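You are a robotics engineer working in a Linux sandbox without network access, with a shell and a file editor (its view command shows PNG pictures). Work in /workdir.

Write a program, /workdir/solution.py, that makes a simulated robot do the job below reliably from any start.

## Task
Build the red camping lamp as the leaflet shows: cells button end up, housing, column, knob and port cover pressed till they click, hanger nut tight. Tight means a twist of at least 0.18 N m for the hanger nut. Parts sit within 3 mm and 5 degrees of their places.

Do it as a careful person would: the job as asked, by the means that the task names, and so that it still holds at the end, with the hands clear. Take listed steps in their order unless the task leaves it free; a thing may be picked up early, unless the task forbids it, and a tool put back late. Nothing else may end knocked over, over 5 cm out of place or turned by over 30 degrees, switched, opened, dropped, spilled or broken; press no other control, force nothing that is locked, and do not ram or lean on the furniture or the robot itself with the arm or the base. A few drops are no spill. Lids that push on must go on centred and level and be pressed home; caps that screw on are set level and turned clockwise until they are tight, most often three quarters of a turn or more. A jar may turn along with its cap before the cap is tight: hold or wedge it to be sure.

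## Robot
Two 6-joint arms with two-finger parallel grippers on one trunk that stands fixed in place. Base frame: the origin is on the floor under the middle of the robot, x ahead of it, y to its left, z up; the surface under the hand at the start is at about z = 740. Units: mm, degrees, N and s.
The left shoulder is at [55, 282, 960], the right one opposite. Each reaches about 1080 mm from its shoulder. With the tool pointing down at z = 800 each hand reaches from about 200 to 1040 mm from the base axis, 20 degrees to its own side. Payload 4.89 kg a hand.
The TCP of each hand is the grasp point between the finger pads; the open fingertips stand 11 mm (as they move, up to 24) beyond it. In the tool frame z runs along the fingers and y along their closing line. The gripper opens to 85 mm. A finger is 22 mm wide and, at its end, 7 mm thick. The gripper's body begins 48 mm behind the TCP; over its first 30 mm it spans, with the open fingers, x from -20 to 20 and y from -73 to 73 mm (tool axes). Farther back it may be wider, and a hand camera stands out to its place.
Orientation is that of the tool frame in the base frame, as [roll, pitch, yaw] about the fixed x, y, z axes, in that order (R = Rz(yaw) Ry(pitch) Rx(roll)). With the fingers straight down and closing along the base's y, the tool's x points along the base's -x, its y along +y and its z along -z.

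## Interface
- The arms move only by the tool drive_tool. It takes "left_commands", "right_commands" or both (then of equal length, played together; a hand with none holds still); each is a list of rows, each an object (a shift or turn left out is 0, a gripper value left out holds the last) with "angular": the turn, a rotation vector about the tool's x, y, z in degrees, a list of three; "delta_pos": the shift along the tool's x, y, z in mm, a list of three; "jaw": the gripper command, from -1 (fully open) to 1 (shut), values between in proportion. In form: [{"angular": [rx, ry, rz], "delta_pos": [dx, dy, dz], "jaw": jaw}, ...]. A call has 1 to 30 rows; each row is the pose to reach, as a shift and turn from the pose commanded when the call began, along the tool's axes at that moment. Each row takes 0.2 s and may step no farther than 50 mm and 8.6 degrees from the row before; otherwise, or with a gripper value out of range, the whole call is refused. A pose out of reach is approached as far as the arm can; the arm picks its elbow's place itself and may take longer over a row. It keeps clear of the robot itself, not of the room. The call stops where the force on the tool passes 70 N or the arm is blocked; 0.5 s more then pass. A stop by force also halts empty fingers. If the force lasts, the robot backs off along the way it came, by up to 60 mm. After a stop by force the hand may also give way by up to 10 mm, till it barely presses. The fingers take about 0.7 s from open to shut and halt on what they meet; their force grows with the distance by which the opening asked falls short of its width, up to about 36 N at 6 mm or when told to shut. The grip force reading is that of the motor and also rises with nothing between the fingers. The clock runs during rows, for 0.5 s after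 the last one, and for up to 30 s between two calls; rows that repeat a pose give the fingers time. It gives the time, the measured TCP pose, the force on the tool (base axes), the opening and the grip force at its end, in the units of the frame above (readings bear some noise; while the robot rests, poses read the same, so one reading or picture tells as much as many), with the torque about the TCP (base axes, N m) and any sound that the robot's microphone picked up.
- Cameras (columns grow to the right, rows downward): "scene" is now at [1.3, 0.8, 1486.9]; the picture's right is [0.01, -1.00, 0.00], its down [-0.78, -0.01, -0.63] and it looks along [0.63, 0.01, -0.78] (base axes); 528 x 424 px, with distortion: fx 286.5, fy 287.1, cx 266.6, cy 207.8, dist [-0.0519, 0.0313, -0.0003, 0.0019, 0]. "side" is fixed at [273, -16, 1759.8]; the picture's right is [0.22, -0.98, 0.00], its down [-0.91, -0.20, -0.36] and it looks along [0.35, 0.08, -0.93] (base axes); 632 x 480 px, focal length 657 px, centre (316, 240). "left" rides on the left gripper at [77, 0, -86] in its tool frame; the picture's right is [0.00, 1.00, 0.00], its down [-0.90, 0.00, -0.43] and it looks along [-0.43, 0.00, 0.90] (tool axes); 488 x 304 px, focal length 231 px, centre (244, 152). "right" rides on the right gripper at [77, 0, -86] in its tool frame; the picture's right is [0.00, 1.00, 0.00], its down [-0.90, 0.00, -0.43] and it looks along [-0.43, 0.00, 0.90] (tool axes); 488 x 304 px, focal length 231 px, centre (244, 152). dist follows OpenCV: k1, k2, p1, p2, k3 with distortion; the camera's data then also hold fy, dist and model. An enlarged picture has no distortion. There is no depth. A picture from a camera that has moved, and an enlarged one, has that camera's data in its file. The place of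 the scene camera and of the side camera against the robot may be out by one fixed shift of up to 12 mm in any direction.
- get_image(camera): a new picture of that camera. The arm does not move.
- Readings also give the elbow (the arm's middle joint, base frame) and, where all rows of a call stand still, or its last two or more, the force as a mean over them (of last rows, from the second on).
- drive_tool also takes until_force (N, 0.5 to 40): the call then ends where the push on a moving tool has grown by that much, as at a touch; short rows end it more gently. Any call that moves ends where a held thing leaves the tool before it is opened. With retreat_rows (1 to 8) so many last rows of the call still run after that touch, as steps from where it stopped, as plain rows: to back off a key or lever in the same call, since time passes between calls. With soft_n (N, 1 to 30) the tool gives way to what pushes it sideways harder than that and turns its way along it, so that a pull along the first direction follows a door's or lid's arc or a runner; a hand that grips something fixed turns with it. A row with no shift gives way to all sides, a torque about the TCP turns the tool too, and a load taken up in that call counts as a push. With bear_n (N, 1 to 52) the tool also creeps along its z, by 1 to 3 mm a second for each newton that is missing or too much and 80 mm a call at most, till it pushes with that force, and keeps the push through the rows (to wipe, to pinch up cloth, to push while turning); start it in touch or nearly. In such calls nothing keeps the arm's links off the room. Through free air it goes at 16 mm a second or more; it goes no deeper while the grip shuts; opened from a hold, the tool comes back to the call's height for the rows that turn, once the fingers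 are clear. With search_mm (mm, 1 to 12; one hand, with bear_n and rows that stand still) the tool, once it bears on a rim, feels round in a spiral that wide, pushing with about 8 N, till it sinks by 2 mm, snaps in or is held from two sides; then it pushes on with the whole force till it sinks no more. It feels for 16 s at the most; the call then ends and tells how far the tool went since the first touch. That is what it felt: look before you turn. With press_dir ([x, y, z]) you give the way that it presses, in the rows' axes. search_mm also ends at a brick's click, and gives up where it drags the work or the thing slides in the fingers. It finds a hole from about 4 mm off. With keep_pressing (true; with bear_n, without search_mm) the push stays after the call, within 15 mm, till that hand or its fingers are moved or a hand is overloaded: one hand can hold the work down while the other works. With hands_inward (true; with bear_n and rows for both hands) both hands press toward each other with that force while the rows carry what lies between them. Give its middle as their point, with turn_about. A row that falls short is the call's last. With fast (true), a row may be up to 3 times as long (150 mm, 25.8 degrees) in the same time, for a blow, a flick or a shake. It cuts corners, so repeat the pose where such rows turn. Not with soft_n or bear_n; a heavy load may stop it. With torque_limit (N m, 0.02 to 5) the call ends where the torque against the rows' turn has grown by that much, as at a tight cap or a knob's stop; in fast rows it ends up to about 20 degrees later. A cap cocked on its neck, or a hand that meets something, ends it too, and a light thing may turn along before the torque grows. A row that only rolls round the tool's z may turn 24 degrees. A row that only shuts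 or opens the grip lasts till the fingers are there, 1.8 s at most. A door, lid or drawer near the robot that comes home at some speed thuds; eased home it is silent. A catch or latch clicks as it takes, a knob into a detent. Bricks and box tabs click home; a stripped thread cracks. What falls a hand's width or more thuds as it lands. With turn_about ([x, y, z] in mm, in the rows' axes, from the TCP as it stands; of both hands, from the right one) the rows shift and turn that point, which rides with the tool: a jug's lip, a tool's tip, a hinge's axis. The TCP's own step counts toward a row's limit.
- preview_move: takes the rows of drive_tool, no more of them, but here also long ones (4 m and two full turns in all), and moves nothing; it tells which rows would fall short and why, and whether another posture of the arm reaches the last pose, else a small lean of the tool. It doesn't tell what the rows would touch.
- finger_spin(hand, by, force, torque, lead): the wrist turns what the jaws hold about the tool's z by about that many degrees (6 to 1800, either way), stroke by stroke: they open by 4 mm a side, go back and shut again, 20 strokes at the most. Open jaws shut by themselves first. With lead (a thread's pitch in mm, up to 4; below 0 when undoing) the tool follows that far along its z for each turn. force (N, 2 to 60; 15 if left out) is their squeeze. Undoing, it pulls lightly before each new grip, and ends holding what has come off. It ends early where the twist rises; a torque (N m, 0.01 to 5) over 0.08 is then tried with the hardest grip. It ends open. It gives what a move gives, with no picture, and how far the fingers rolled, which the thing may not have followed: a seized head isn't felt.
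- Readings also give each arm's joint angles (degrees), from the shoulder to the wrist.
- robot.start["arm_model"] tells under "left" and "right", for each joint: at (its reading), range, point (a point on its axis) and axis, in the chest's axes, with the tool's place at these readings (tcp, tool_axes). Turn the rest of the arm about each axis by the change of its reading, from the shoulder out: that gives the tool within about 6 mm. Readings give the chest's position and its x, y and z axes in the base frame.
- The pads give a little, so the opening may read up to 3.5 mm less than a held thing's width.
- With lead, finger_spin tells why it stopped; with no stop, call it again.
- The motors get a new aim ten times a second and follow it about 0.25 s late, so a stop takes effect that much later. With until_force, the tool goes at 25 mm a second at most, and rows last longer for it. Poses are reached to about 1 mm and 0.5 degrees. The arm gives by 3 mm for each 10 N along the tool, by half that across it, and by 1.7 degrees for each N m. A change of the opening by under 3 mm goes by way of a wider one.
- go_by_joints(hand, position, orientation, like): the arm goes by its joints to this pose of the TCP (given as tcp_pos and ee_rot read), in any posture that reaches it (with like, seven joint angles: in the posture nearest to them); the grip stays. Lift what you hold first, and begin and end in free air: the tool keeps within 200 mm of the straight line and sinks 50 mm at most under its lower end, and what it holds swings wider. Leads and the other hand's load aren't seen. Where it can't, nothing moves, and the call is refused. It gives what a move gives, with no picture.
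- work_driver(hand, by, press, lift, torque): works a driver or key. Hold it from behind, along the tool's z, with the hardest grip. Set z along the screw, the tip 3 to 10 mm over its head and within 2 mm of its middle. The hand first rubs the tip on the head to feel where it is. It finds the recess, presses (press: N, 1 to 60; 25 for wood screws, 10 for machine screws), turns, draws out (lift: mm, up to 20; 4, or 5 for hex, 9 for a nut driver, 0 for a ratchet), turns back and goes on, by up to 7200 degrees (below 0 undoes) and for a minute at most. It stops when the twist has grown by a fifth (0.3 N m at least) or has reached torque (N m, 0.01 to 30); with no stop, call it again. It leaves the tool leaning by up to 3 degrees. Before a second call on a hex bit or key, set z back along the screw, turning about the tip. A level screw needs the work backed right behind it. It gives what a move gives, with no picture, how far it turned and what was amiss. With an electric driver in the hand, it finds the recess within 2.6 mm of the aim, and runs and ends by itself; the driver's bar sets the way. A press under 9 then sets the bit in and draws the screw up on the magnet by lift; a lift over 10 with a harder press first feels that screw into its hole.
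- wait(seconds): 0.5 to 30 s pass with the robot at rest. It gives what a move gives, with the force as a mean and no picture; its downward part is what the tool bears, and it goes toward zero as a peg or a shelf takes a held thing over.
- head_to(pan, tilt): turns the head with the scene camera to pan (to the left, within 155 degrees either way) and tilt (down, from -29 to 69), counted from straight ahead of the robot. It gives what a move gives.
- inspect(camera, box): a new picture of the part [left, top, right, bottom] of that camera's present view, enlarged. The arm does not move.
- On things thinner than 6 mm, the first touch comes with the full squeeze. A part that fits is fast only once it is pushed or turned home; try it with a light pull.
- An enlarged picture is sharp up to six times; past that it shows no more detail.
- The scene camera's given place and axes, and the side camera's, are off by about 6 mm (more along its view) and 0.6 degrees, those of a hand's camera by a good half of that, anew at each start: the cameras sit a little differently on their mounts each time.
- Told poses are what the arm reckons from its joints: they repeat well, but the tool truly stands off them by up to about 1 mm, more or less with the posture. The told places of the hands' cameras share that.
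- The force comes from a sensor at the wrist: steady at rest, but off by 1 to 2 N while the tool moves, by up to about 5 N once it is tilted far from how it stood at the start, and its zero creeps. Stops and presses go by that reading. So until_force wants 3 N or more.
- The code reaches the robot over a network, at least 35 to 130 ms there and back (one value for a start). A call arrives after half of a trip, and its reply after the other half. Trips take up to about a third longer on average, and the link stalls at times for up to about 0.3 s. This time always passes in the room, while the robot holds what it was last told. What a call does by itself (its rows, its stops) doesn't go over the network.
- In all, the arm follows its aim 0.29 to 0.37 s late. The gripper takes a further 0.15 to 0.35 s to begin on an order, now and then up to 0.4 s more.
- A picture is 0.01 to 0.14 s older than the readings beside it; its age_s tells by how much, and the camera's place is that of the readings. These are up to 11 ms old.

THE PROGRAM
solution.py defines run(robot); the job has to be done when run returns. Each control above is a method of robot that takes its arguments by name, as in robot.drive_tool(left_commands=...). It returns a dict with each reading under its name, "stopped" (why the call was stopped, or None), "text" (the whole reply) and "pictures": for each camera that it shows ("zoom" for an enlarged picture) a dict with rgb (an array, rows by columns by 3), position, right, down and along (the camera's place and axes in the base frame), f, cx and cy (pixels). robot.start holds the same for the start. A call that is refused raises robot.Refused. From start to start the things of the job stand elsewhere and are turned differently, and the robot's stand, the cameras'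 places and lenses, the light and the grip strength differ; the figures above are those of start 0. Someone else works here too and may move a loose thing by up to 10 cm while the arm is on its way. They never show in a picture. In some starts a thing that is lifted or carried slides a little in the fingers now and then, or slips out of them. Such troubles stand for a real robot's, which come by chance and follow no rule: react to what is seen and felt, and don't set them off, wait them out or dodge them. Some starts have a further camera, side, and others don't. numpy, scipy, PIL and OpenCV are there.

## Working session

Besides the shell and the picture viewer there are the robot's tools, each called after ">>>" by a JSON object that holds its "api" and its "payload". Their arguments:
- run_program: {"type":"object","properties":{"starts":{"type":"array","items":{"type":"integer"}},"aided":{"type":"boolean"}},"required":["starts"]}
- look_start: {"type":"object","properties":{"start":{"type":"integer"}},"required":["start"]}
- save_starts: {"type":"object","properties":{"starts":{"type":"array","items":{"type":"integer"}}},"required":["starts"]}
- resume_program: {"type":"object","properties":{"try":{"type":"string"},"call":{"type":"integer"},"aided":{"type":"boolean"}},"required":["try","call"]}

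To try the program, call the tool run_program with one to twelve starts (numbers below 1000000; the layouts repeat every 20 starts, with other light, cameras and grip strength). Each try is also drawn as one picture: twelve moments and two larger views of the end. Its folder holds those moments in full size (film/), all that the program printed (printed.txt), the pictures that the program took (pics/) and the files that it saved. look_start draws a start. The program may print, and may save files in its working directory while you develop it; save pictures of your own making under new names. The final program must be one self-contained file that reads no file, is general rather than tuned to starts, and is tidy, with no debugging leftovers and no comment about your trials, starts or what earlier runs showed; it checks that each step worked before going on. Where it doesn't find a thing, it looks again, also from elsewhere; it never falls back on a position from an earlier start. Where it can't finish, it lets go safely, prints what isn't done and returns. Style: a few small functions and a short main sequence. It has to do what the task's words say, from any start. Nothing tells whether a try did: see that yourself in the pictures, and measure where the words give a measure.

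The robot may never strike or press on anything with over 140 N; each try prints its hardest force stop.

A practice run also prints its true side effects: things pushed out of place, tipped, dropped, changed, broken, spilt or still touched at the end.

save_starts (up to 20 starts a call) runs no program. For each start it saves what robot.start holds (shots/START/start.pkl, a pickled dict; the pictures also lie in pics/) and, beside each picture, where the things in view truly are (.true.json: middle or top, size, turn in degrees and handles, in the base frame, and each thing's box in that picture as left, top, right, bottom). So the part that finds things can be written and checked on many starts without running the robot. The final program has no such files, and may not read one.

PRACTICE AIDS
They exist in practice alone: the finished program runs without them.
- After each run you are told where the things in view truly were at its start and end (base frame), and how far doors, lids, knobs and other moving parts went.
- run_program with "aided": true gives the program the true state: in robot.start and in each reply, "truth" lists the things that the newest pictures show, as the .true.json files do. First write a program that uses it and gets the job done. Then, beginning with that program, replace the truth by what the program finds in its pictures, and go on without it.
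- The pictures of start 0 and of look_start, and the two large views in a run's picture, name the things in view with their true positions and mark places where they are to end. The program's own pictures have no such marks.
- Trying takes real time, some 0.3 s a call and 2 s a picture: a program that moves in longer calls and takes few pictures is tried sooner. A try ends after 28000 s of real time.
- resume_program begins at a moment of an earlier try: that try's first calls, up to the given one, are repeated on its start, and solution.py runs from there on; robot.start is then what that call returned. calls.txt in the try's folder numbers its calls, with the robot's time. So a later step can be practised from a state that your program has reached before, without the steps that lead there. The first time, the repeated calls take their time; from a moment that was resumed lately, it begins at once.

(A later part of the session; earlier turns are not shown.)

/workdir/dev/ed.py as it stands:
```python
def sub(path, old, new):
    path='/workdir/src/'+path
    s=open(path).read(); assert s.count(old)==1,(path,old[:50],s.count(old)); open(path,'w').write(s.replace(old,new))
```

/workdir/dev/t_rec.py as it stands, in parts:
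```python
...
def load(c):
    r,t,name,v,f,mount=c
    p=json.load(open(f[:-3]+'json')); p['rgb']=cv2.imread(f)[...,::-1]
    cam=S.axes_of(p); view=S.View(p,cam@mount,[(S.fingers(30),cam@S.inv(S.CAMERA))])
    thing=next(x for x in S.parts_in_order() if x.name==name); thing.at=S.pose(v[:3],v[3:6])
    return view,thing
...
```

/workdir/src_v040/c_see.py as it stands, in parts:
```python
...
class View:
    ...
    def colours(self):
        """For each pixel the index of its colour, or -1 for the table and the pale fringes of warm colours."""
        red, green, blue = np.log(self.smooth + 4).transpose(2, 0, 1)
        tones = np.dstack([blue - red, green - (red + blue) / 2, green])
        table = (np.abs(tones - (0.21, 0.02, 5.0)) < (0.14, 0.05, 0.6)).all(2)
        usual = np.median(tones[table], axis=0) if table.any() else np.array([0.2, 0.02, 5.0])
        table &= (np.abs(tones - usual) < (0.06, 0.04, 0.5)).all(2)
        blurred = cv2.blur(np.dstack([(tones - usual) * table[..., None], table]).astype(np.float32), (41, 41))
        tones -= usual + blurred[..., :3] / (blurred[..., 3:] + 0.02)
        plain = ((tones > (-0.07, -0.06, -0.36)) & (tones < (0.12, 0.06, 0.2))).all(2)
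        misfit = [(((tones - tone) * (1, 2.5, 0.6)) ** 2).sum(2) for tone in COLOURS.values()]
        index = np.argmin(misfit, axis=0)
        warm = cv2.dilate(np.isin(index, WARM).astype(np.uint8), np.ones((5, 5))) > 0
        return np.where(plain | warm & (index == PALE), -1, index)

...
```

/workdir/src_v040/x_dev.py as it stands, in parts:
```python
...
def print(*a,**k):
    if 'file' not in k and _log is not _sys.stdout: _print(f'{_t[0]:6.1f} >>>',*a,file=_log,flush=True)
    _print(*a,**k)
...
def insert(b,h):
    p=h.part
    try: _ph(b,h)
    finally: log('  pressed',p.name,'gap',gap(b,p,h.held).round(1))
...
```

View /workdir/pics/a.png

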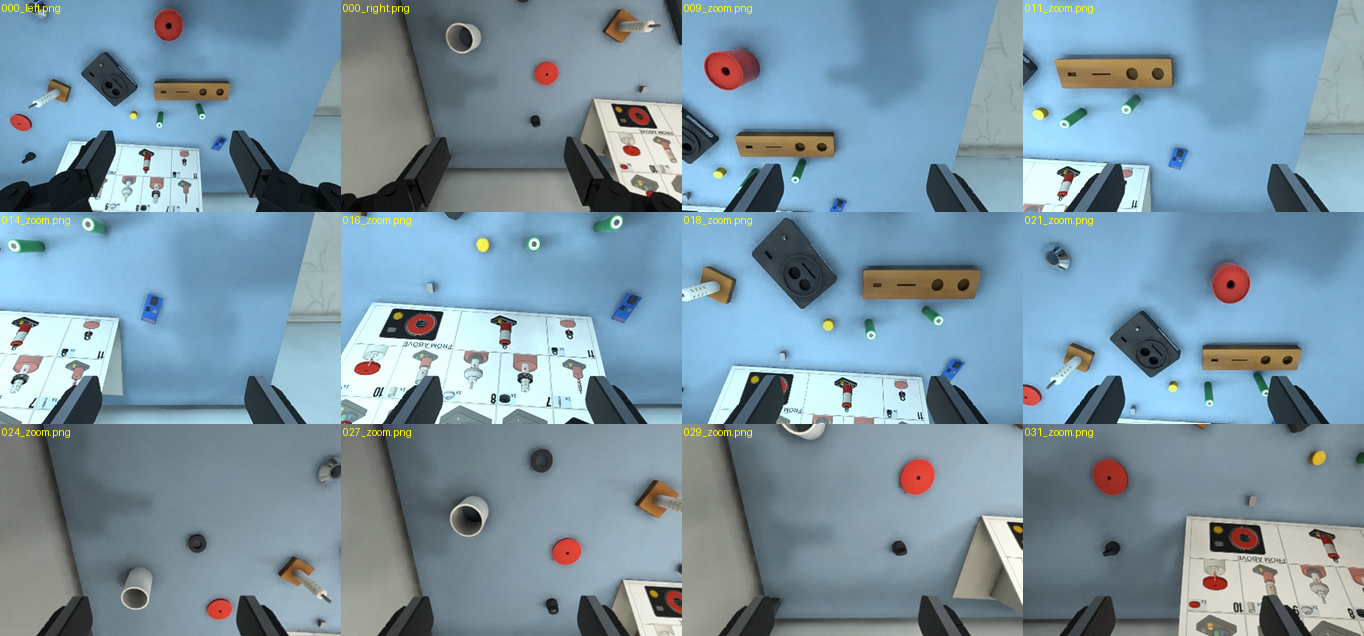

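```bash
cd /workdir && grep -n "\.colours\|showing(\|table_points" src/*.py | grep -v "^src/x_dev" ; cat > dev/t_tone2.py <<'E'
import sys,glob,json,os,re,pickle; sys.path[:0]=['/workdir','/workdir/dev']
import numpy as np, cv2
from multiprocessing import Pool
np.set_printoptions(suppress=True,linewidth=200,precision=2)
def tones(f):
    rgb=cv2.imread(f)[...,::-1].astype(np.float32); s=cv2.GaussianBlur(rgb,(0,0),.8)
    r,g,b=np.log(s+4).transpose(2,0,1); return np.dstack([b-r,g-(r+b)/2,g])
def old(t):
    table=(np.abs(t-(0.21,0.02,5.0))<(0.14,0.05,0.6)).all(2)
    return np.median(t[table],axis=0) if table.any() else np.array([0.2,0.02,5.0])
def new(t):
    lit=t[np.abs(t[...,2]-4.9)<0.6]
    u=np.median(lit[lit[:,0]>=np.percentile(lit[:,0],75)],axis=0)
    return np.median(lit[(np.abs(lit-u)<(0.1,0.05,0.6)).all(1)],axis=0)
def one(f):
    t=tones(f); o,n=old(t),new(t)
    return f,o,n,(np.abs(t-o)<(0.06,0.04,0.5)).all(2).mean(),(np.abs(t-n)<(0.06,0.04,0.5)).all(2).mean()
if __name__=='__main__':
  fs=[]
  for d in sorted(glob.glob('runs/*_start*')):
    k=0
    for j in sorted(glob.glob(d+'/pics/*_zoom.json'),key=lambda s:int(os.path.basename(s).split('_')[0])):
        c=json.load(open(j))
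        if abs(c['f']-290.5)<6 and abs(c['position'][2]-1126)<8 and k<24: fs.append(j[:-4]+'png'); k+=1
  print(len(fs)); pickle.dump(fs,open('/tmp/sweeps.pkl','wb'))
  R=Pool(4).map(one,fs)
  D=np.array([r[2]-r[1] for r in R]); print(np.percentile(D,[0,1,5,50,95,99,100],axis=0))
  print(np.percentile([r[1] for r in R],[0,1,5,50,95,99,100],axis=0))
  print(np.percentile([(r[3],r[4]) for r in R],[0,1,5,50,95,99,100],axis=0))
  for r in R:
    if (np.abs(r[2]-r[1])>(0.04,0.02,0.15)).any(): print(r[0],r[1],r[2],round(r[3],2),round(r[4],2))
E
cat runs/041_start309/pics/009_zoom.json; nproc; time python3 dev/t_tone2.py | cut -c1-150 | head -60
```

```text
src/c_see.py:39:    def table_points(self):
src/c_see.py:40:        bare = cv2.erode((self.colours < 0).astype(np.uint8), np.ones((13, 13)))
src/c_see.py:69:    def showing(self, colours):
src/c_see.py:71:        return wanted[self.colours] & self.clear
src/c_see.py:175:    mask = cv2.morphologyEx(view.showing(thing.colours), cv2.MORPH_CLOSE, np.ones((5, 5)))
src/c_see.py:232:    rate = partial(likeness, views, [view.showing(thing.colours) for view in views], thing.shape)
src/c_see.py:269:    masks = [cv2.morphologyEx(view.showing(part.colours[:1]), cv2.MORPH_OPEN, np.ones((3, 3))) for view in views]
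src/e_bench.py:74:        table = np.vstack([view.table_points() for view in views])
src/e_bench.py:94:        pieces = [(BASE, self.lamp.at, ("dark",))] + [(piece.shape, self.lamp.at @ pose(piece.seat), piece.colours)
src/e_bench.py:96:        loose = [(thing.shape, thing.at, thing.colours) for thing in self.things if thing not in (part, self.lamp)]
src/e_bench.py:98:                 if at is not None and (part.colours[0] in colours or shape is CELL and part.shape is COVER)]
src/e_bench.py:116:        self.lamp.colours += part.colours
src/g_main.py:20:    bench.lamp.colours += part.colours * part.touched
{"position": [392.2, 383.2, 1125.9], "right": [-0.0074, 1.0, 0.0012], "down": [0.9006, 0.0062, 0.4348], "along": [0.4348, 0.0042, -0.9006], "f": 290.2, "cx": 244.0, "cy": 190.9, "age_s": 0.04}2
1796
[[-0.   -0.   -0.36]
 [-0.   -0.   -0.01]
 [-0.   -0.   -0.  ]
 [ 0.    0.    0.  ]
 [ 0.    0.    0.  ]
 [ 0.    0.    0.01]
 [ 0.37  0.02  0.07]]
[[ 0.11 -0.01  4.69]
 [ 0.12  0.    4.78]
 [ 0.13  0.01  4.84]
 [ 0.2   0.02  4.98]
 [ 0.26  0.04  5.15]
 [ 0.3   0.05  5.24]
 [ 0.32  0.06  5.52]]
[[0.01 0.42]
 [0.44 0.51]
 [0.54 0.54]
 [0.69 0.69]
 [0.86 0.86]
 [0.89 0.89]
 [0.91 0.91]]
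runs/041_start309/pics/009_zoom.png [0.14 0.06 5.15] [0.5  0.07 5.13] 0.1 0.71
runs/041_start309/pics/011_zoom.png [0.14 0.06 5.22] [0.5  0.07 5.18] 0.12 0.66
runs/041_start309/pics/014_zoom.png [0.14 0.06 5.33] [0.51 0.07 5.14] 0.17 0.59
runs/041_start309/pics/016_zoom.png [0.14 0.06 5.51] [0.5  0.07 5.16] 0.19 0.54
runs/041_start309/pics/018_zoom.png [0.22 0.06 5.46] [0.5  0.07 5.16] 0.08 0.67
runs/041_start309/pics/021_zoom.png [0.25 0.05 5.12] [0.5  0.07 5.18] 0.01 0.81
runs/041_start309/pics/089_zoom.png [0.14 0.06 5.18] [0.5  0.07 5.16] 0.1 0.71
runs/041_start309/pics/091_zoom.png [0.14 0.06 5.27] [0.5  0.07 5.24] 0.1 0.63
runs/041_start309/pics/093_zoom.png [0.2  0.06 5.24] [0.51 0.07 5.06] 0.14 0.61
runs/041_start309/pics/096_zoom.png [0.21 0.06 5.42] [0.51 0.07 5.06] 0.28 0.56
runs/041_start309/pics/098_zoom.png [0.14 0.06 5.52] [0.5  0.07 5.19] 0.09 0.68
runs/041_start309/pics/100_zoom.png [0.25 0.05 5.13] [0.5  0.07 5.2 ] 0.01 0.82
real	0m49.709s
user	1m10.831s
sys	0m4.325s
```

```bash
cd /workdir && python3 - <<'E'
import sys; sys.path.insert(0,'dev')
from ed import sub
sub('c_see.py','''        """For each pixel the index of its colour, or -1 for the table and the pale fringes of warm colours."""
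''','''        """For each pixel the index of its colour, or -1 for the table and the pale fringes of warm colours.
        Whatever the camera's cast, the table is the bluest of the large surfaces."""
''')
sub('c_see.py','''        table = (np.abs(tones - (0.21, 0.02, 5.0)) < (0.14, 0.05, 0.6)).all(2)
        usual = np.median(tones[table], axis=0) if table.any() else np.array([0.2, 0.02, 5.0])
        table &= (np.abs(tones - usual) < (0.06, 0.04, 0.5)).all(2)
''','''        lit = tones[green >= np.median(green) - 0.5]
        bluest = np.median(lit[lit[:, 0] >= np.percentile(lit[:, 0], 75)], axis=0)
        usual = np.median(lit[(np.abs(lit - bluest) < (0.1, 0.05, 0.6)).all(1)], axis=0)
        table = (np.abs(tones - usual) < (0.06, 0.04, 0.5)).all(2)
''')
E
./mk.sh; cat src/g_main.py; cat src/x_dev.py | head -120; ls runs/041_start309 runs/039_start194
```

```text
# ---------------------------------------------------------------- the job

def look_at_lamp(bench, part):
    """Takes a close look at the lamp. Gives the part's pose if it is in or over its seat."""
    top = (*bench.lamp.middle[:2], bench.lamp.corners[:, 2].max() + 110)
    poses = [(hand, top_down(top, yaw)) for hand in bench.hands if not hand.part for yaw in (0, 45, -45)]
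    choice = cheapest(poses, lambda choice: choice[0].effort(choice[1]) - top[1] * choice[0].side / 300
                      + crowding(gripper(85), choice[1], bench.obstacles()))
    if choice:
        bench.visit(*choice, 85)
        bench.examine(choice[0], bench.lamp)
        if part.touched and not bench.holder(part):
            return find_on_lamp(bench, choice[0], part)


def look_round(bench, part):
    """Surveys the table, from other sides too while the part is missing. Tells whether it is in or over its seat."""
    views, in_vain = [], part.sought_at
    part.sought_at = None
    bench.lamp.colours += part.colours * part.touched
    for yaw in (0, 110, -110):
        views += bench.sweep(yaw)
        part.at, part.astray = None, False
        bench.survey(views)
        if bench.leaflet.at is None or bench.lamp.at is None:
            continue
        at = look_at_lamp(bench, part)
        if at is not None or bench.holder(part):
            part.at = at
            return at is not None
        if part.at is not None and in_vain is not None:
            if norm(part.middle - in_vain) < 15 or part.touched and part.rating < 0.4:
                part.at, part.touched = None, True
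        if part.at is None and part.touched:
            bench.trace(views, part)
        if part.at is not None:
            return False
    raise Failed(f"the leaflet, the lamp or the {part.name} isn't found")


def build_in(bench, part, attempt):
    """Fetches and mounts the part, or goes on from where a mishap has left it."""
    if bench.holder(part):
        with suppress(Failed):
            set_down(bench, bench.holder(part))
    if (attempt or part.at is None) and look_round(bench, part):
        if abs(gap(bench, part, part.at)) < 2 and part.clicks == bench.clicked and part.shape is not NUT:
            return
        hand, grasp, _ = plan_pick(bench, part)
        bench.visit(hand, hover(part, grasp), grasp.width + CLEARANCE)
        grip(hand, part, grasp)
    else:
        if part.astray:
            rescue(bench, part)
            raise Failed(f"the {part.name} had to be put back on the table")
        if not bench.holder(part):
            fetch(bench, part)
        line_up(bench, bench.holder(part))
    mount(bench, bench.holder(part))


def persist(step, attempts=12):
    """Repeats the step till it works; it is told how often it has been tried before."""
    for attempt in range(attempts):
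        try:
            return step(attempt)
        except Failed as mishap:
            print(f"Mishap: {mishap}.")
    raise Failed("too many mishaps")


def get_ready(bench, hand, attempt):
    hand.home[2, 3] = 1000 + 15 * attempt
    bench.travel(hand, hand.home, 85)
    hand.calibrate()


def withdraw(bench, hand, attempt):
    if hand.part:
        set_down(bench, hand)
    bench.park(hand)


def run(robot):
    bench = Bench(robot)
    try:
        for hand in bench.hands:
            persist(partial(get_ready, bench, hand))
        for part in bench.parts:
            persist(partial(build_in, bench, part))
            bench.add(part)
        print("The lamp is built.")
    except Failed:
        print("Not mounted:", ", ".join(part.name for part in bench.parts if part in bench.things))
    for hand in bench.hands:
        with suppress(Failed):
            persist(partial(withdraw, bench, hand), 2)


# ---- development helpers
import sys as _sys
np.set_printoptions(suppress=True,linewidth=200)
_n=[0]; _t=[0]; _drawn=set(); _DRAW=True
def draw(view, tag, *items):
    if not _DRAW: return
    im=np.ascontiguousarray(((view.rgb/255)**.8*255).astype(np.uint8))
    for shape,at in items:
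        for u in view.edges(shape,at)[1]:
            x,y=np.round(u).astype(int); im[y,x]=(0,255,0)
    _n[0]+=1
    cv2.imwrite(f'v{_n[0]:03d}_{tag}.jpg',im[...,::-1])
def fmt(T): return f'{T[:3,3].round(2)} {turn_of(T).round(1)}'
def heard(r):
    skip=('t:','left_','right_','chest','head pan','left joints','right joints')
    return ' | '.join(l for l in r['text'].split('\n') if not l.startswith(skip))
_log=open('log.txt','w') if __name__!='solution' else _sys.stdout
def log(*a): print(f'{_t[0]:6.1f}',*a,file=_log,flush=True)
_print=print
def print(*a,**k):
    if 'file' not in k and _log is not _sys.stdout: _print(f'{_t[0]:6.1f} >>>',*a,file=_log,flush=True)
    _print(*a,**k)
_fit=fit
def fit(view,shape,at,*a,**k):
    r=_fit(view,shape,at,*a,**k); who=_sys._getframe(1).f_code.co_name
    if who in('check_hold','check_lamp'):
        log('   fit',who,'change',(r.at-at)[:3,3].round(2),turn_of(r.at@inv(at)).round(1),'share',round(r.share,2),r.merit); draw(view,who,(shape,r.at))
    return r
_search=search
def search(view,shape,at,*a,**k):
    r=_search(view,shape,at,*a,**k); who=_sys._getframe(1).f_code.co_name
    if who not in('settle','calibrate','<listcomp>'):
        log('   fit',who,'change',(r.at-at)[:3,3].round(2),turn_of(r.at@inv(at)).round(1),'share',round(r.share,2),r.merit); draw(view,who,(shape,r.at))
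    return r
_rec=recognise
def recognise(view,thing):
    r=_rec(view,thing); log('   recognise',thing.name,fmt(r.at),'off',(r.at-thing.at)[:3,3].round(1),round(r.share,2),r.merit); draw(view,'rec_'+thing.name.split()[-1],(thing.shape,r.at)); return r
_drive=Hand.drive
def _d(self,rows,aim=None,**o):
    try: return _drive(self,rows,aim,**o)
    finally:
        r=self.reply; _t[0]=r['t']; h=heard(r); who=_sys._getframe(1).f_code.co_name
        err=None if aim is None else (self.tool-aim)[:3,3]
        if o or h or who!='move' or norm(err)>1.5:
            log('     ',self.name[0],who,o,self.tool[:3,3].round(1),'' if err is None else f'err {err.round(1)}','roll',round(self.posture(self.tool)[2]),'F',self.force,'Mz',r[self.name+'_moment'][2],'w',self.opening,h[:230])
Hand.drive=_d
_plan=plan_pick
def plan_pick(b,p):
    h,g,s=_plan(b,p); T=p.at@g.tool
    log('  plan',p.name,h.name,s and s.__name__,'w',round(g.width,1),'d',round(g.depth,1),'lean',round(np.degrees(np.arccos(np.clip(-T[2,2],-1,1)))),'cost',round(grasp_cost(b,h,p,g),1),'at',p.middle.round()); return h,g,s
_lu=line_up
def line_up(b,h):
    _lu(b,h); log('  lined up',h.part.name,'gap',gap(b,h.part,h.held).round(1),'err',(h.held[:3,3]-apply(b.lamp.at,h.part.seat))[:2].round(2),'hold',fmt(h.hold),'lamp',fmt(b.lamp.at))
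_ph=insert
def insert(b,h):
    p=h.part
    try: _ph(b,h)
    finally: log('  pressed',p.name,'gap',gap(b,p,h.held).round(1))
_sv=Bench.survey; _sn=[0]
def _s(self,views):
    _sv(self,views)
    log('  survey',' '.join(f"{t.name.split()[-1][:5]}{'None' if t.at is None else t.middle[:2].round().astype(int)}"+('' if t.at is None or t.at[2,2]>.7 else '!')+(f'({t.rating:.2f})' if t.rating<.55 else '') for t in self.things))
Bench.survey=_s
_tr=Bench.trace
def _t2(self,views,part):
    import pickle; _sn[0]+=1
    pickle.dump(dict(views=[(dict(rgb=v.rgb.astype(np.uint8),f=v.focal,cx=v.centre[0]+.5,cy=v.centre[1]+.5),v.camera,[(s.solids,a) for s,a in v.blockers]) for v in views],part=part.name,
        things={t.name:(t.at,t.rating) for t in self.things},truth=globals().get('_truth')),open(f'survey{_sn[0]:02d}.pkl','wb'))
    _tr(self,views,part)
    log('  trace',_sn[0],'table rating',round(part.rating,2),part.astray and ('astray',part.name,apply(inv(self.lamp.at),part.middle).round(),'tilt',np.degrees(np.arccos(part.at[2,2])).round()))
Bench.trace=_t2
_fa=find_astray
def find_astray(v,p,*a):
    r=_fa(v,p,*a); log('   find_astray',round(r[0],2),'middle',apply(r[1],p.shape.corners).mean(0).round()); return r
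_cal=Hand.calibrate
def _c(self):
    try: _cal(self)
    finally:
        log('   calibrate',self.name,fmt(inv(CAMERA)@self.mount))
Hand.calibrate=_c
runs/039_start194:
calls.txt
film
film.png
log.txt
pics
printed.txt
solution.py
v001_rec_base.jpg
v002_rec_cell.jpg
v003_check_lamp.jpg
v004_check_hold.jpg
v005_check_hold.jpg
v006_check_lamp.jpg
v007_mount.jpg
v008_rec_cell.jpg
v009_check_lamp.jpg
v010_check_hold.jpg
v011_check_hold.jpg
v012_check_lamp.jpg
v013_mount.jpg
v014_rec_board.jpg
v015_check_hold.jpg
v016_check_hold.jpg
v017_hand_over.jpg
v018_check_lamp.jpg
v019_check_hold.jpg
v020_check_hold.jpg
v021_check_lamp.jpg
v022_mount.jpg
v023_rec_cover.jpg
v024_check_hold.jpg
v025_check_hold.jpg
v026_hand_over.jpg
v027_check_lamp.jpg
v028_check_hold.jpg
v029_check_hold.jpg
v030_check_lamp.jpg
v031_mount.jpg
v032_rec_knob.jpg
v033_check_lamp.jpg
v034_check_hold.jpg
v035_check_hold.jpg
v036_check_lamp.jpg
v037_mount.jpg
v038_rec_housing.jpg
v039_check_lamp.jpg
v040_check_hold.jpg
v041_check_hold.jpg
v042_check_lamp.jpg
v043_mount.jpg
v044_rec_column.jpg
v045_check_lamp.jpg
v046_check_hold.jpg
v047_check_hold.jpg
v048_check_lamp.jpg
v049_mount.jpg
v050_rec_ring.jpg
v051_check_hold.jpg
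v052_check_hold.jpg
v053_check_lamp.jpg
v054_check_lamp.jpg
v055_mount.jpg
v056_rec_cone.jpg
v057_check_hold.jpg
v058_check_hold.jpg
v059_check_lamp.jpg
v060_check_lamp.jpg
v061_mount.jpg
v062_rec_diffuser.jpg
v063_check_hold.jpg
v064_check_hold.jpg
v065_check_lamp.jpg
v066_mount.jpg
v067_rec_hood.jpg
v068_check_hold.jpg
v069_check_hold.jpg
v070_check_lamp.jpg
v071_mount.jpg
v072_rec_nut.jpg
v073_check_hold.jpg
v074_check_hold.jpg
v075_check_lamp.jpg
v076_mount.jpg

runs/041_start309:
calls.txt
film
film.png
pics
printed.txt
solution.py
```

```bash
cd /workdir && cat src/d_hand.py
```

```text
# ---------------------------------------------------------------- the hands

CLEARANCE = 9.0  # by how much the open fingers are wider than a part
WALLS = np.array([(0, -1), (1, -1), (1, 0), (1, 1)])  # toward the right wall, a post, the back wall and a post
CAMERA = pose((77, 0, -86), (0, -25.57, 0)) @ pose(turn=(0, 0, 90))


def tip(opening):
    """How far the fingertips stand beyond the TCP."""
    return np.sqrt(57.5 ** 2 - (opening / 2 - 5.65) ** 2) - 33.65


def pads(opening):
    outline = np.vstack([oblong(22, 37.4, 0, rounding=5)[:10], oblong(22, 37.4, 0)[2:]])
    faces = [(-opening / 2 - 6.7, -opening / 2 - 0.1), (opening / 2 + 0.1, opening / 2 + 6.7)]
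    return Shape([[upright(outline + [0, tip(opening) - 18.7, face]) for face in pair] for pair in faces])


def pad_carriers(opening):
    backs = [block(15, 8, -50, tip(opening) - 5, y=side * (opening / 2 + 10)) for side in (-1, 1)]
    links = [block(36, 36, -60, tip(opening) - 38, y=side * (opening / 2 + 18)) for side in (-1, 1)]
    return Shape(backs + links)


@lru_cache(None)
def fingers(opening):
    return Shape(pads(opening).solids + pad_carriers(opening).solids)


@lru_cache(None)
def gripper(opening):
    """The whole hand, with its camera and the wrist."""
    return Shape(fingers(opening).solids + [block(40, 146, -78, -48), block(152, 76, -150, -70, x=19),
                                            cylinder(48, -300, -150, corners=12)])


def axes_of(picture):
    frame = pose(picture["position"])
    frame[:3, :3] = Rotation.from_matrix(np.c_[picture["right"], picture["down"], picture["along"]]).as_matrix()
    return frame


def between(start, end, step):
    """Poses from after the start to the end, at most so many mm and 8 degrees apart."""
    change = inv(start) @ end
    shift, turn = change[:3, 3], turn_of(change)
    count = int(max(norm(shift) / step, norm(turn) / 8)) + 1
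    return [start @ pose(shift * k / count, turn * k / count) for k in range(1, count + 1)]


def jaw_for(opening):
    return float(np.clip(1 - (opening + 0.3) / 42.6, -1, 1)) if opening else 1.0


class Hand:
    def __init__(self, robot, name):
        self.robot, self.name = robot, name
        self.side = 1 if name == "left" else -1
        self.shoulder = np.add(robot.start["chest position"], robot.start["arm_model"][name]["point"][0])
        self.home = top_down((400, 430 * self.side, 1000))
        self.limits = np.inf  # how far it may go toward the walls; the survey measures that
        self.mount, self.clicked = CAMERA, False
        self.part = self.hold = self.width = None  # what it holds, its pose in the tool's frame and its width
        self.stance = None  # a pose of the tool in which that part can be put down
        self.read(robot.start, top_down((0, 0, 0)))

    def read(self, reply, aim):
        """Takes in the readings. Their angles are coarse, so the aim's turn counts where they agree."""
        self.reply = reply
        self.tool = pose(reply[self.name + "_tcp_pos"])
        self.tool[:3, :3] = Rotation.from_euler("xyz", reply[self.name + "_ee_rot"], degrees=True).as_matrix()
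        if norm(turn_of(inv(aim) @ self.tool)) < 0.8:
            self.tool[:3, :3] = aim[:3, :3]
        self.opening = reply[self.name + "_opening"]
        self.force = np.array(reply[self.name + "_wrist_force"])
        self.twist = abs(reply[self.name + "_moment"][2])
        return reply

    @property
    def held(self):
        """The pose of the part in the hand."""
        return self.tool @ self.hold

    @property
    def bulk(self):
        """The shape of the hand with what it holds."""
        shape = gripper(round(self.opening))
        return shape.joined(self.part.shape, self.hold) if self.part else shape

    @property
    def roll(self):
        return self.posture(self.tool)[2]

    def posture(self, tool):
        """For a pose of the tool: the forearm's end, the sine of the wrist's bend and the last joint's angle."""
        wrist = apply(tool, (0, 0, -242)) - self.shoulder
        heading = np.arctan2(wrist[1], wrist[0]) + self.side * np.arcsin(min(1, 133 / norm(wrist[:2])))
        across = np.array([-np.sin(heading), np.cos(heading), 0])
        link = np.cross(tool[:3, 2], across)
        forearm = self.shoulder + wrist + self.side * 133 * across - 100 * link / norm(link)
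        return forearm, norm(link), np.degrees(np.arctan2(link @ tool[:3, 1], -link @ tool[:3, 0]))

    def reaches(self, tool):
        forearm, bend, roll = self.posture(tool)
        return 220 < norm(forearm - self.shoulder) < 805 and bend > 0.4 and abs(roll) < 170

    def effort(self, tool):
        """A cost for the turn of the last joint to this pose; infinite out of reach or near a wall."""
        forearm, _, roll = self.posture(tool)
        points = np.vstack([forearm - (0, 40, 0), apply(tool, gripper(85).corners)])
        if (points[:, :2] @ WALLS.T > self.limits).any() or not self.reaches(tool):
            return np.inf
        return abs(roll) / 150 + abs(roll - self.roll) / 300

    def swing(self, start, end):
        """Poses from the start to the end, along which the last joint turns evenly."""
        first, last = self.posture(start)[2], self.posture(end)[2]
        count = int(max(norm(end[:3, 3] - start[:3, 3]) / 44, abs(last - first) / 6.5,
                        norm(end[:3, 2] - start[:3, 2]) * 13)) + 1
        path = [start]
        for share in np.arange(1, count + 1) / count:
            mixed = start + share * (end - start)
            lean = Rotation.align_vectors([mixed[:3, 2]], [path[-1][:3, 2]])[0]
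            tool = pose(mixed[:3, 3])
            tool[:3, :3] = lean.as_matrix() @ path[-1][:3, :3]
            path.append(tool @ level((0, 0, 0), first + share * (last - first) - self.posture(tool)[2]))
        return path[1:]

    def drive(self, rows, aim=None, **options):
        try:
            reply = self.robot.drive_tool(**{self.name + "_commands": rows}, **options)
        except self.robot.Refused as refusal:
            raise Failed(refusal) from None
        self.read(reply, self.tool if aim is None else aim)
        self.clicked |= "snap" in reply["text"]
        if self.part and self.opening < max(self.width - 5, 0.7):
            part, self.part = self.part, None
            self.set_opening(self.width + CLEARANCE)
            raise Failed(f"the {part.name} slipped out")
        return reply

    def move(self, *goals, step=45, opening=None, **options):
        """Goes through these poses in straight lines. Only a limit among the options may stop it."""
        path = [self.tool]
        for goal in goals:
            path += between(path[-1], goal, step)
        path = path[1:] + [path[-1]]
        jaw = {} if opening is None else {"jaw": jaw_for(opening)}
        origin = self.tool
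        for first in range(0, len(path), 20):
            changes = [inv(origin) @ goal for goal in path[first:first + 20]]
            rows = [{"delta_pos": list(change[:3, 3]), "angular": list(turn_of(change)), **jaw} for change in changes]
            origin = origin @ changes[-1]
            if self.drive(rows, origin, **options)["stopped"]:
                if options:
                    return
                raise Failed(self.reply["stopped"])

    def feel(self, goal):
        """Goes slowly to the goal or to a touch."""
        self.move(goal, step=4, until_force=4)

    def press(self, force, **options):
        """Pushes along the fingers."""
        self.drive([{}] * 6, bear_n=force, **options)

    def spin(self, angle):
        """Turns the last joint alone."""
        self.drive([{"angular": [0, 0, turned]} for turned in np.linspace(0, angle, int(abs(angle) / 23) + 2)])

    def set_opening(self, opening):
        self.drive([{"jaw": jaw_for(opening)}])

    def take(self, part, at, grasp):
        """Shuts the fingers on the part at this pose, which centres it between them."""
        self.set_opening(0)
        if self.opening < 1 or abs(self.opening + 1 - grasp.width) > 3 and not part.astray:
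            self.set_opening(grasp.width + CLEARANCE)
            raise Failed(f"the fingers missed the {part.name}")
        self.part, self.hold, self.width, self.stance = part, inv(self.tool) @ at, self.opening, self.tool
        self.hold[1, 3] = inv(grasp.tool)[1, 3]
        part.touched, part.sought_at, part.astray = True, None, False

    def let_go(self, height, width=0):
        """Opens the fingers a little over their hold or this width, and lifts their tips to this height."""
        self.part, slack = None, max(0, self.force[2]) / 2  # a push leaves the aim deeper than the tool
        self.set_opening(max(self.opening, width) + CLEARANCE)
        lowest = apply(self.tool, pads(self.opening).corners)[:, 2].min()
        self.move(raised(self.tool, max(0, height - lowest) + slack), step=20)

    def picture(self, box):
        """An enlarged picture from the hand's camera, in which the fingers and their load are in the way."""
        picture = self.robot.inspect(camera=self.name, box=[int(side) for side in box])["pictures"]["zoom"]
        self.tool[:3, :3] = axes_of(picture)[:3, :3] @ CAMERA[:3, :3].T
        load = [(self.part.shape, self.held)] if self.part else []
        return View(picture, self.tool @ self.mount, [(fingers(round(self.opening, 1)), self.tool.copy())] + load)

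    def look(self, points, margin, blockers=()):
        """A picture of these points and a margin round them."""
        local = apply(inv(self.tool @ self.mount), points)
        pixels = local[:, :2] / local[:, 2:].clip(20) * 231 + [244, 152]
        border = 231 * margin / local[:, 2].clip(20).min()
        view = self.picture([*(pixels.min(0) - border).clip(0, [448, 264]),
                             *(pixels.max(0) + border).clip(40, [488, 304])])
        view.blockers += blockers
        return view

    def calibrate(self):
        """Finds how the camera truly sits on the hand, from the open fingers in its picture."""
        shape, self.mount = pads(self.opening), CAMERA
        for reach in (9, 1):
            view = self.look(apply(self.tool, shape.corners), reach + 5)
            view.blockers.clear()
            shifts = range(-reach, reach + 1)
            fits = [search(view, shape, self.tool, view.camera, (4, 4, 4, 0.3, 0.3, 0.3), grid(shifts, shifts, [2 * z]))
                    for z in shifts]
            share, seen = best((found.share, found.at) for found in fits)
            self.mount = inv(seen) @ view.camera
        if share < 0.6:
            raise Failed(f"the {self.name} camera doesn't see its fingers")
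```

```bash
cd /workdir && cat src/f_steps.py
```

```text
# ---------------------------------------------------------------- getting a part into a hand

# The tool's pose in the part's frame, the width between the pads, and how far these reach over the part.
Grasp = namedtuple("Grasp", "tool width depth")


def grasp_at(part, tips):
    """The grasp with the fingertips at this pose in the part's frame."""
    points = apply(inv(tips), part.shape.points)
    points = points[(np.abs(points[:, 0]) < 11) & (points[:, 2] < 0)]
    half = np.abs(points[:, 1]).max(initial=0)
    depth = min(-points[side * points[:, 1] > half - 1.5, 2].min(initial=0) for side in (-1, 1))
    return Grasp(tips @ pose((0, 0, -tip(min(85, 2 * half)))), 2 * half, depth)


def mounting_grasps(part):
    """From the part's upper end. The board is held off its middle, so that the fingers pass the cells."""
    tips = top_down((0, -3, part.grip), 90) if part.shape is BOARD else top_down((0, 0, part.grip))
    return [grasp_at(part, turn @ tips) for turn in part.turns]


def passing_grasps(part):
    """From above, on the lower end of a part that lies or is overturned."""
    hilt = part.grip - 3.5 if part.grip >= 8 else 7
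    if part.at[2, 2] < -0.7:
        return [grasp_at(part, turn @ pose((0, 0, min(hilt, 15)))) for turn in yaws(min(part.symmetry, 90))]
    x, y, z = apply(part.at, (0, 0, min(hilt - 11, part.shape.size / 2)))
    place = x, y, max(TABLE + 1.2, z - 12)
    return [grasp_at(part, inv(part.at) @ top_down(place, heading(part.at[:, 2]) + yaw)) for yaw in (0, 180)]


def shifting_grasps(part):
    """Leaning if need be; a part that lies may also be taken near an end, or by its highest bit."""
    standing, lying = part.at[2, 2] > 0.7, abs(part.at[2, 2]) < 0.7
    height = part.at[2, 3] + part.grip if standing else part.middle[2] - 12
    end, top = np.ptp(part.shape.corners[:, 2]) / 2 - 5, part.corners[:, 2].max()
    spots = [(0, height), *product((-end, end) if lying else (), (height, top - 3.2))]
    frame = level((*part.middle[:2], 0), heading(part.at[:, 2 if lying else 0]))
    turns = yaws(15 if standing and len(part.turns) > 2 else 90)
    places = [pose((x, 0, max(z, TABLE + 1.2 + abs(lean) / 5.5))) @ turn @ pose(turn=(0, 180 + lean, 0))
              for (x, z), turn, lean in product(spots, turns, (0, -10, 10, -20, 20, -35, 35))]
    return [grasp_at(part, inv(part.at) @ frame @ place) for place in places]


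def rescuing_grasps(part):
    """From any side, at several points along the axis of a part that has gone astray or lies in a tight place."""
    length, top = part.shape.corners[:, 2].max(), part.corners[:, 2].max()
    spots = apply(part.at, [(0, 0, z) for z in np.linspace(4, length - 4, int(length / 15) + 2)])
    spots = [(x, y, max(z + rise, top - 28)) for (x, y, z), rise in product(spots, (-2, 3))]
    places = [level((x, y, max(z, TABLE + 1.2 + abs(lean) / 5.5)), heading(part.at[:, 2])) @ turn
              @ pose(turn=(0, 180 + lean, 0))
              for (x, y, z), turn, lean in product(spots, yaws(15), (0, -20, 20, -35, 35, -50, 50))]
    return [grasp_at(part, inv(part.at) @ place) for place in places]


def hover(part, grasp):
    """The tool's pose over the part, from where it looks at it."""
    tool = part.at @ grasp.tool
    return raised(tool, max(part.corners[:, 2].max() + 35, TABLE + 90) + tip(grasp.width) - tool[2, 3])


def grasp_cost(bench, hand, part, grasp):
    tool = part.at @ grasp.tool
    if grasp.width > 70 or grasp.depth < 2 or not (hand.reaches(tool) and hand.reaches(hover(part, grasp))):
        return np.inf
    return (hand.effort(tool) + 20 * (1 + tool[2, 2]) - tool[1, 3] * hand.side / 300 + 30 / grasp.depth ** 2
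            + crowding(gripper(round(grasp.width + CLEARANCE)), tool, bench.obstacles(part)))


def seat_cost(bench, hand, part, hold, seat):
    """The cost of bringing the part, held like this, to its seat at this turn."""
    tool = lowest_pose(bench, bench.lamp.at @ seat @ inv(hold))
    if not (hand.reaches(tool) and hand.reaches(raised(tool, part.entry + 25))):
        return np.inf
    effort = hand.posture(tool)[2] / 30 if part.shape is NUT else hand.effort(tool)
    return effort + crowding(gripper(round(np.ptp(part.shape.corners[:, 1]) + CLEARANCE)), tool, bench.obstacles(part))


def seats(part):
    return [pose(part.seat) @ turn for turn in part.turns]


def lowest_pose(bench, tool):
    """The tool's pose, or as near to it as the lamp's top lets the palm come."""
    return raised(tool, max(0, bench.lamp.corners[:, 2].max() - 44 - tool[2, 3]))


def palm_is_down(bench, hand):
    return lowest_pose(bench, raised(hand.tool, -3))[2, 3] > hand.tool[2, 3] - 2


def can_mount(bench, hand, part):
    hold = inv(mounting_grasps(part)[0].tool)
    return any(seat_cost(bench, hand, part, hold, seat) < np.inf for seat in seats(part))


def plan_pick(bench, part):
    """A hand, its grasp, and what it has to do with the part before that can be mounted."""
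    def cost(plan):
        return grasp_cost(bench, plan[0], part, plan[1]) + 4 * (plan[2] is set_down)

    mounters = [hand for hand in bench.hands if can_mount(bench, hand, part)]
    if not mounters:
        raise Failed(f"no hand can bring the {part.name} to the lamp")
    if part.at[2, 2] > 0.7:
        plans = [*product(mounters, mounting_grasps(part), [None])]
    else:
        plans = [*product(map(bench.other, mounters), passing_grasps(part), [hand_over])]
    plans += product(bench.hands, shifting_grasps(part), [set_down])
    plan = None if part.astray else cheapest(plans, cost)
    plan = plan or cheapest(product(bench.hands, rescuing_grasps(part), [set_down]), cost)
    if plan is None:
        raise Failed(f"no hand can get at the {part.name}")
    return plan


def grip(hand, part, grasp):
    """Comes down on the part and shuts the fingers."""
    tool = part.at @ grasp.tool
    hand.move(raised(tool, part.corners[:, 2].max() + 6 + tip(grasp.width) - tool[2, 3]))
    hand.feel(tool)
    if hand.tool[2, 3] > tool[2, 3] + 2:
        raise Failed(f"the fingers met something over the {part.name}")
    hand.take(part, part.at, grasp)


def pick(bench, part):
    """Lifts the part. Gives the hand and what it has to do next."""
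    part.sought_at = part.middle
    for _ in range(4):
        hand, grasp, sequel = plan_pick(bench, part)
        expected = part.at
        bench.visit(hand, hover(part, grasp), grasp.width + CLEARANCE)
        bench.examine(hand, part)
        if (apart(expected, part.at) < (8, 12)).all() and grasp_cost(bench, hand, part, grasp) < np.inf:
            break
    else:
        raise Failed(f"the {part.name} looks different each time")
    grip(hand, part, grasp)
    hand.move(raised(hand.tool, 25), step=10)
    return hand, sequel


def check_hold(hand):
    """Measures how the part sits in the fingers."""
    shape = hand.part.shape
    view = hand.look(apply(hand.held, shape.corners), 8)
    view.blockers.pop()
    pivot = hand.tool @ pose((0, 0, tip(hand.opening) - 5))
    slides = grid(x=range(-5, 6), z=range(-4, 11), ry=range(-12, 13, 2), rz=(-2, 0, 2))
    kept = fit(view, shape, hand.held, pivot, (0.4, 0.3, 0.5, 0.3, 0.5, 0.5))
    slid = search(view, shape, hand.held, pivot, (3, 0.3, 3, 0.5, 4, 2), slides)
    found = kept if kept.share > slid.share - 0.08 else slid
    if found.share < 0.45:
        raise Failed(f"the {hand.part.name} doesn't show in the hand")
    hand.hold = inv(hand.tool) @ found.at


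def wrong_end(hand):
    """Tells whether a round part sits end for end in the fingers, and corrects the hold if so."""
    shape = hand.part.shape
    view = hand.look(apply(hand.held, shape.corners), 15)
    view.blockers.pop()
    kept, flipped = (search(view, shape, at, at, (1, 1, 3, 2, 2, 1), grid(z=range(-13, 14)))
                     for at in (hand.held, hand.held @ pose((0, 0, shape.corners[:, 2].max()), (180, 0, 0))))
    if flipped.share > kept.share + 0.05 and flipped.merit > 1.1 * kept.merit:
        hand.hold = inv(hand.tool) @ flipped.at
        return True
    return False


def set_down(bench, hand):
    """Puts the part down at a free place that both hands reach."""
    part, room = hand.part, Shape([cylinder(30, 0, 120, corners=12)])
    places = [pose((x, y, TABLE)) for x in range(420, 700, 20) for y in range(-200, 201, 20)]
    place = cheapest(places, lambda place: crowding(room, place, bench.obstacles(), 70) + max(
        other.effort(place @ top_down((0, 0, 150))) for other in bench.hands) / 10)
    part.at, shape = hand.stance @ hand.hold, hand.bulk
    rest = pose((*-part.middle[:2], 25 - apply(hand.stance, shape.corners)[:, 2].min())) @ hand.stance
    tool = cheapest([] if place is None else [place @ turn @ rest for turn in yaws(30)],
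                    lambda tool: hand.effort(tool) + crowding(shape, raised(tool, -25), bench.obstacles()))
    if tool is None:
        raise Failed(f"there is no room to put the {part.name} down")
    bench.visit(hand, tool)
    with suppress(Failed):
        check_hold(hand)
    hand.feel(raised(hand.tool, -60))
    part.at = raised(hand.held, TABLE - apply(hand.held, part.shape.corners)[:, 2].min())
    hand.let_go(part.corners[:, 2].max() + 15)


def rescue(bench, part):
    """Lifts a part off what it has fallen on, gripping it as deep as the fingers get, and puts it on the table."""
    hand, grasp, _ = plan_pick(bench, part)
    bench.visit(hand, hover(part, grasp), grasp.width + CLEARANCE)
    hand.feel(raised(part.at @ grasp.tool, -8))
    hand.move(raised(hand.tool, 1.5))
    hand.take(part, part.at, grasp)
    hand.move(raised(hand.tool, 25), step=10)
    set_down(bench, hand)


def meeting(giver, taker, grasp):
    """The giver's pose in free air in which both hands are at ease for the taker's grasp."""
    def cost(tool):
        other = tool @ giver.hold @ grasp.tool
        bend = min(giver.posture(tool)[1], taker.posture(other)[1])
        return giver.effort(tool) + taker.effort(other) + 20 * other[2, 2] - 5 * bend

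    lean = np.degrees(np.arccos((giver.hold @ grasp.tool)[2, 2].clip(-1, 1))) / 2
    return cheapest([level((520, 0, 1050), yaw) @ pose(turn=(-lean * giver.side, 0, 0)) @ top_down((0, 0, 25), roll)
                     for yaw in range(-45, 46, 15) for roll in range(0, 360, 15)], cost)


def hand_over(bench, giver):
    """Passes the part to the other hand, which takes it from its upper end."""
    part, taker = giver.part, bench.other(giver)
    grasp = cheapest(mounting_grasps(part), lambda grasp: crowding(
        gripper(round(grasp.width + CLEARANCE)), giver.hold @ grasp.tool, [(gripper(round(giver.opening)), np.eye(4))]))
    offer = grasp and meeting(giver, taker, grasp)
    if offer is None:
        raise Failed(f"the {part.name} can't be passed on")
    bench.visit(giver, offer)
    check_hold(giver)
    bench.travel(taker, giver.held @ grasp.tool @ pose((0, 0, -45)), grasp.width + CLEARANCE + 3)
    shape = part.shape.joined(pads(giver.opening), inv(giver.hold))
    view = taker.look(apply(giver.held, part.shape.corners), 15, [(pad_carriers(giver.opening), giver.tool)])
    pivot = pose(apply(giver.held, part.shape.corners.mean(0)))
    found = search(view, shape, giver.held, pivot, (1.2, 1.2, 1.2, 0.4, 0.4, 0.4), grid(*[range(-3, 4)] * 3))
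    if found.share < 0.4:
        raise Failed(f"the {taker.name} hand doesn't see the {part.name}")
    taker.move(found.at @ grasp.tool @ pose((0, 0, -22)))
    taker.feel(found.at @ grasp.tool)
    try:
        taker.take(part, found.at, grasp)
        giver.part, taker.stance = None, taker.home
    finally:
        free = giver if taker.part else taker
        free.set_opening(free.opening + CLEARANCE + 5)
        free.move(free.tool @ pose((0, 0, -70)), step=20)
    bench.park(giver)


def fetch(bench, part):
    """Gets the part into a hand that can mount it."""
    for _ in range(3):
        hand, sequel = pick(bench, part)
        if sequel:
            sequel(bench, hand)
        if sequel is hand_over and part.symmetry == ROUND and wrong_end(bench.other(hand)):
            hand_over(bench, bench.other(hand))
        if bench.holder(part):
            return
    raise Failed(f"the {part.name} can't be gripped for mounting")


# ---------------------------------------------------------------- mounting

def check_lamp(bench, hand, reach):
    """Measures where the lamp stands, within so many mm of where it stood, or else surveys the table anew."""
    lamp = bench.lamp
    view = hand.look(lamp.corners, 5, bench.obstacles(lamp))
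    found = settle(view, lamp.shape, lamp.at, reach, reach / 2)
    found = fit(view, lamp.shape, found.at, pose(found.at[:3, 3]), (2, 2, 1, 0, 0, 2), reaches=(0.8, 0.5, 0.3))
    if found.share < 0.45:
        bench.survey(bench.sweep(0))
        raise Failed("the lamp is not where it was")
    lamp.at = found.at


def line_up(bench, hand):
    """Brings the part just over its place on the lamp."""
    part = hand.part
    seat = cheapest(seats(part), lambda seat: seat_cost(bench, hand, part, hand.hold, seat))
    if seat is None:
        raise Failed(f"the {hand.name} hand can't bring the {part.name} to the lamp")

    def over(height):
        return raised(bench.lamp.at @ seat @ inv(hand.hold), height)

    high = bench.overhead(hand, over(part.entry + 25), hand.bulk)
    if apart(high, over(part.entry + 25))[0] > 20:
        bench.visit(hand, high)
        check_lamp(bench, hand, 8)
        hand.move(over(part.entry + 25))
    else:
        bench.visit(hand, over(part.entry + 25))
    check_hold(hand)
    check_lamp(bench, hand, 5)
    hand.move(over(part.entry + 10), step=20)
    for height in (6, 3):
        goal = over(part.entry + height)
        if norm((goal - hand.tool)[:2, 3]) < 0.45:
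            goal[:2, 3] = hand.tool[:2, 3]
        hand.move(goal)


def gap(bench, part, at):
    """How far this pose of the part is over its seat."""
    return at[2, 3] - bench.lamp.at[2, 3] - part.seat[2]


def insert(bench, hand):
    """Lowers the part till it touches. If that is early, it is pushed on, or its hole is felt for."""
    def lower():
        hand.feel(lowest_pose(bench, raised(hand.tool, -gap(bench, hand.part, hand.held) - 8)))

    def early():
        return not (bench.clicked or palm_is_down(bench, hand)) and gap(bench, hand.part, hand.held) > 3

    lower()
    if not palm_is_down(bench, hand):
        hand.press(10)
    if early() and hand.force[2] < 5:
        lower()
    if early():
        hand.press(10, search_mm=3)


def press_home(bench, hand):
    """Presses the part till it clicks, if it is one that does, and checks that it is home."""
    part = hand.part
    for force in (20, 30):
        if part.clicks and not bench.clicked and gap(bench, part, hand.held) < 3:
            hand.press(force)
    if not (bench.clicked if part.clicks else -5 < gap(bench, part, hand.held) < 3):
        raise Failed(f"the {part.name} didn't go home")


def screw(hand, angle, **options):
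    """Turns the nut clockwise about its axis, as far as the wrist can. Gives the angle that it went."""
    start, axis = hand.roll, pose(hand.held[:3, 3])
    angle = min(angle, 165 - start)
    hand.move(*[axis @ level((0, 0, 0), -turned) @ inv(axis) @ hand.tool
                for turned in np.linspace(0, angle, int(abs(angle) / 7.9) + 2)[1:]], **options)
    return hand.roll - start


def regrip(hand, height):
    """Takes the nut, which has come down to this height, anew by its eye, with the wrist turned back."""
    nut, at = hand.part, level((*hand.held[:2, 3], height), heading(hand.held[:, 0]))
    grasps = [grasp_at(nut, top_down((0, 0, 19), yaw)) for yaw in (0, 180)]
    grasp = cheapest(grasps, lambda grasp: (hand.posture(at @ grasp.tool)[2] + 168) % 360)
    hand.let_go(height + 22, nut.shape.size)
    hand.spin(hand.posture(at @ grasp.tool)[2] - hand.roll)
    hand.move(at @ grasp.tool)
    hand.take(nut, at, grasp)


def tighten(hand):
    """Screws the nut down till it takes well over the twist that counts as tight.
    A push on the nut's shoulder keeps the lamp from turning along."""
    top, turned = hand.held[2, 3], screw(hand, 330, bear_n=8, torque_limit=0.1)
    while turned < (THREAD / PITCH + 2) * 360:
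        regrip(hand, top - PITCH * turned / 360)
        hand.press(30)
        turned += screw(hand, 330, bear_n=30, torque_limit=0.12)
        while hand.roll < 162:
            turned += screw(hand, 5, bear_n=30)
            if hand.twist > 1.8 * TIGHT:
                return
    raise Failed("the nut doesn't get tight")


def mount(bench, hand):
    """Makes the part fast in its place, lets go and looks at it.
    Where the column's top is in the palm's way, the part slides down the rest of the column."""
    part = hand.part
    insert(bench, hand)
    if palm_is_down(bench, hand):
        check_lamp(bench, hand, 3)
    else:
        press_home(bench, hand)
    part.at = cheapest([bench.lamp.at @ seat for seat in seats(part)], lambda at: apart(at, hand.held)[1])
    try:
        if part.shape is NUT:
            tighten(hand)
            part.at = raised(hand.held, -gap(bench, part, hand.held) - THREAD)
    finally:
        hand.let_go(max(bench.lamp.corners[:, 2].max(), part.corners[:, 2].max()) + 15)
    view = hand.look(part.corners, 8, bench.obstacles(part))
    found = search(view, part.shape, part.at, part.at, (1.5, 1.5, 1, 1, 1, 1), grid(*[np.arange(-3.5, 3.6, 0.7)] * 2))
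    if found.share < 0.4 or (apart(part.at, found.at) > (4.5, 6)).any():
        raise Failed(f"the {part.name} doesn't show in its seat")


def find_on_lamp(bench, hand, part):
    """The part's pose if it shows in or over its seat, or else None."""
    poses = [bench.lamp.at @ pose(part.seat) @ turn for turn in yaws(15 if part.shape is NUT else 360, 180)]
    corners = apply(poses[0], part.shape.corners)
    view = hand.look(np.vstack([corners, corners + (0, 0, part.entry)]), 10, bench.obstacles(part))
    heights = grid(z=np.arange(-THREAD if part.shape is NUT else 0, part.entry + 3))
    fits = [search(view, part.shape, at, at, (1, 1, 3, 2, 2, 3), heights) for at in poses]
    return best([(0.6, None)] + [(found.share, found.at) for found in fits])[1]
```

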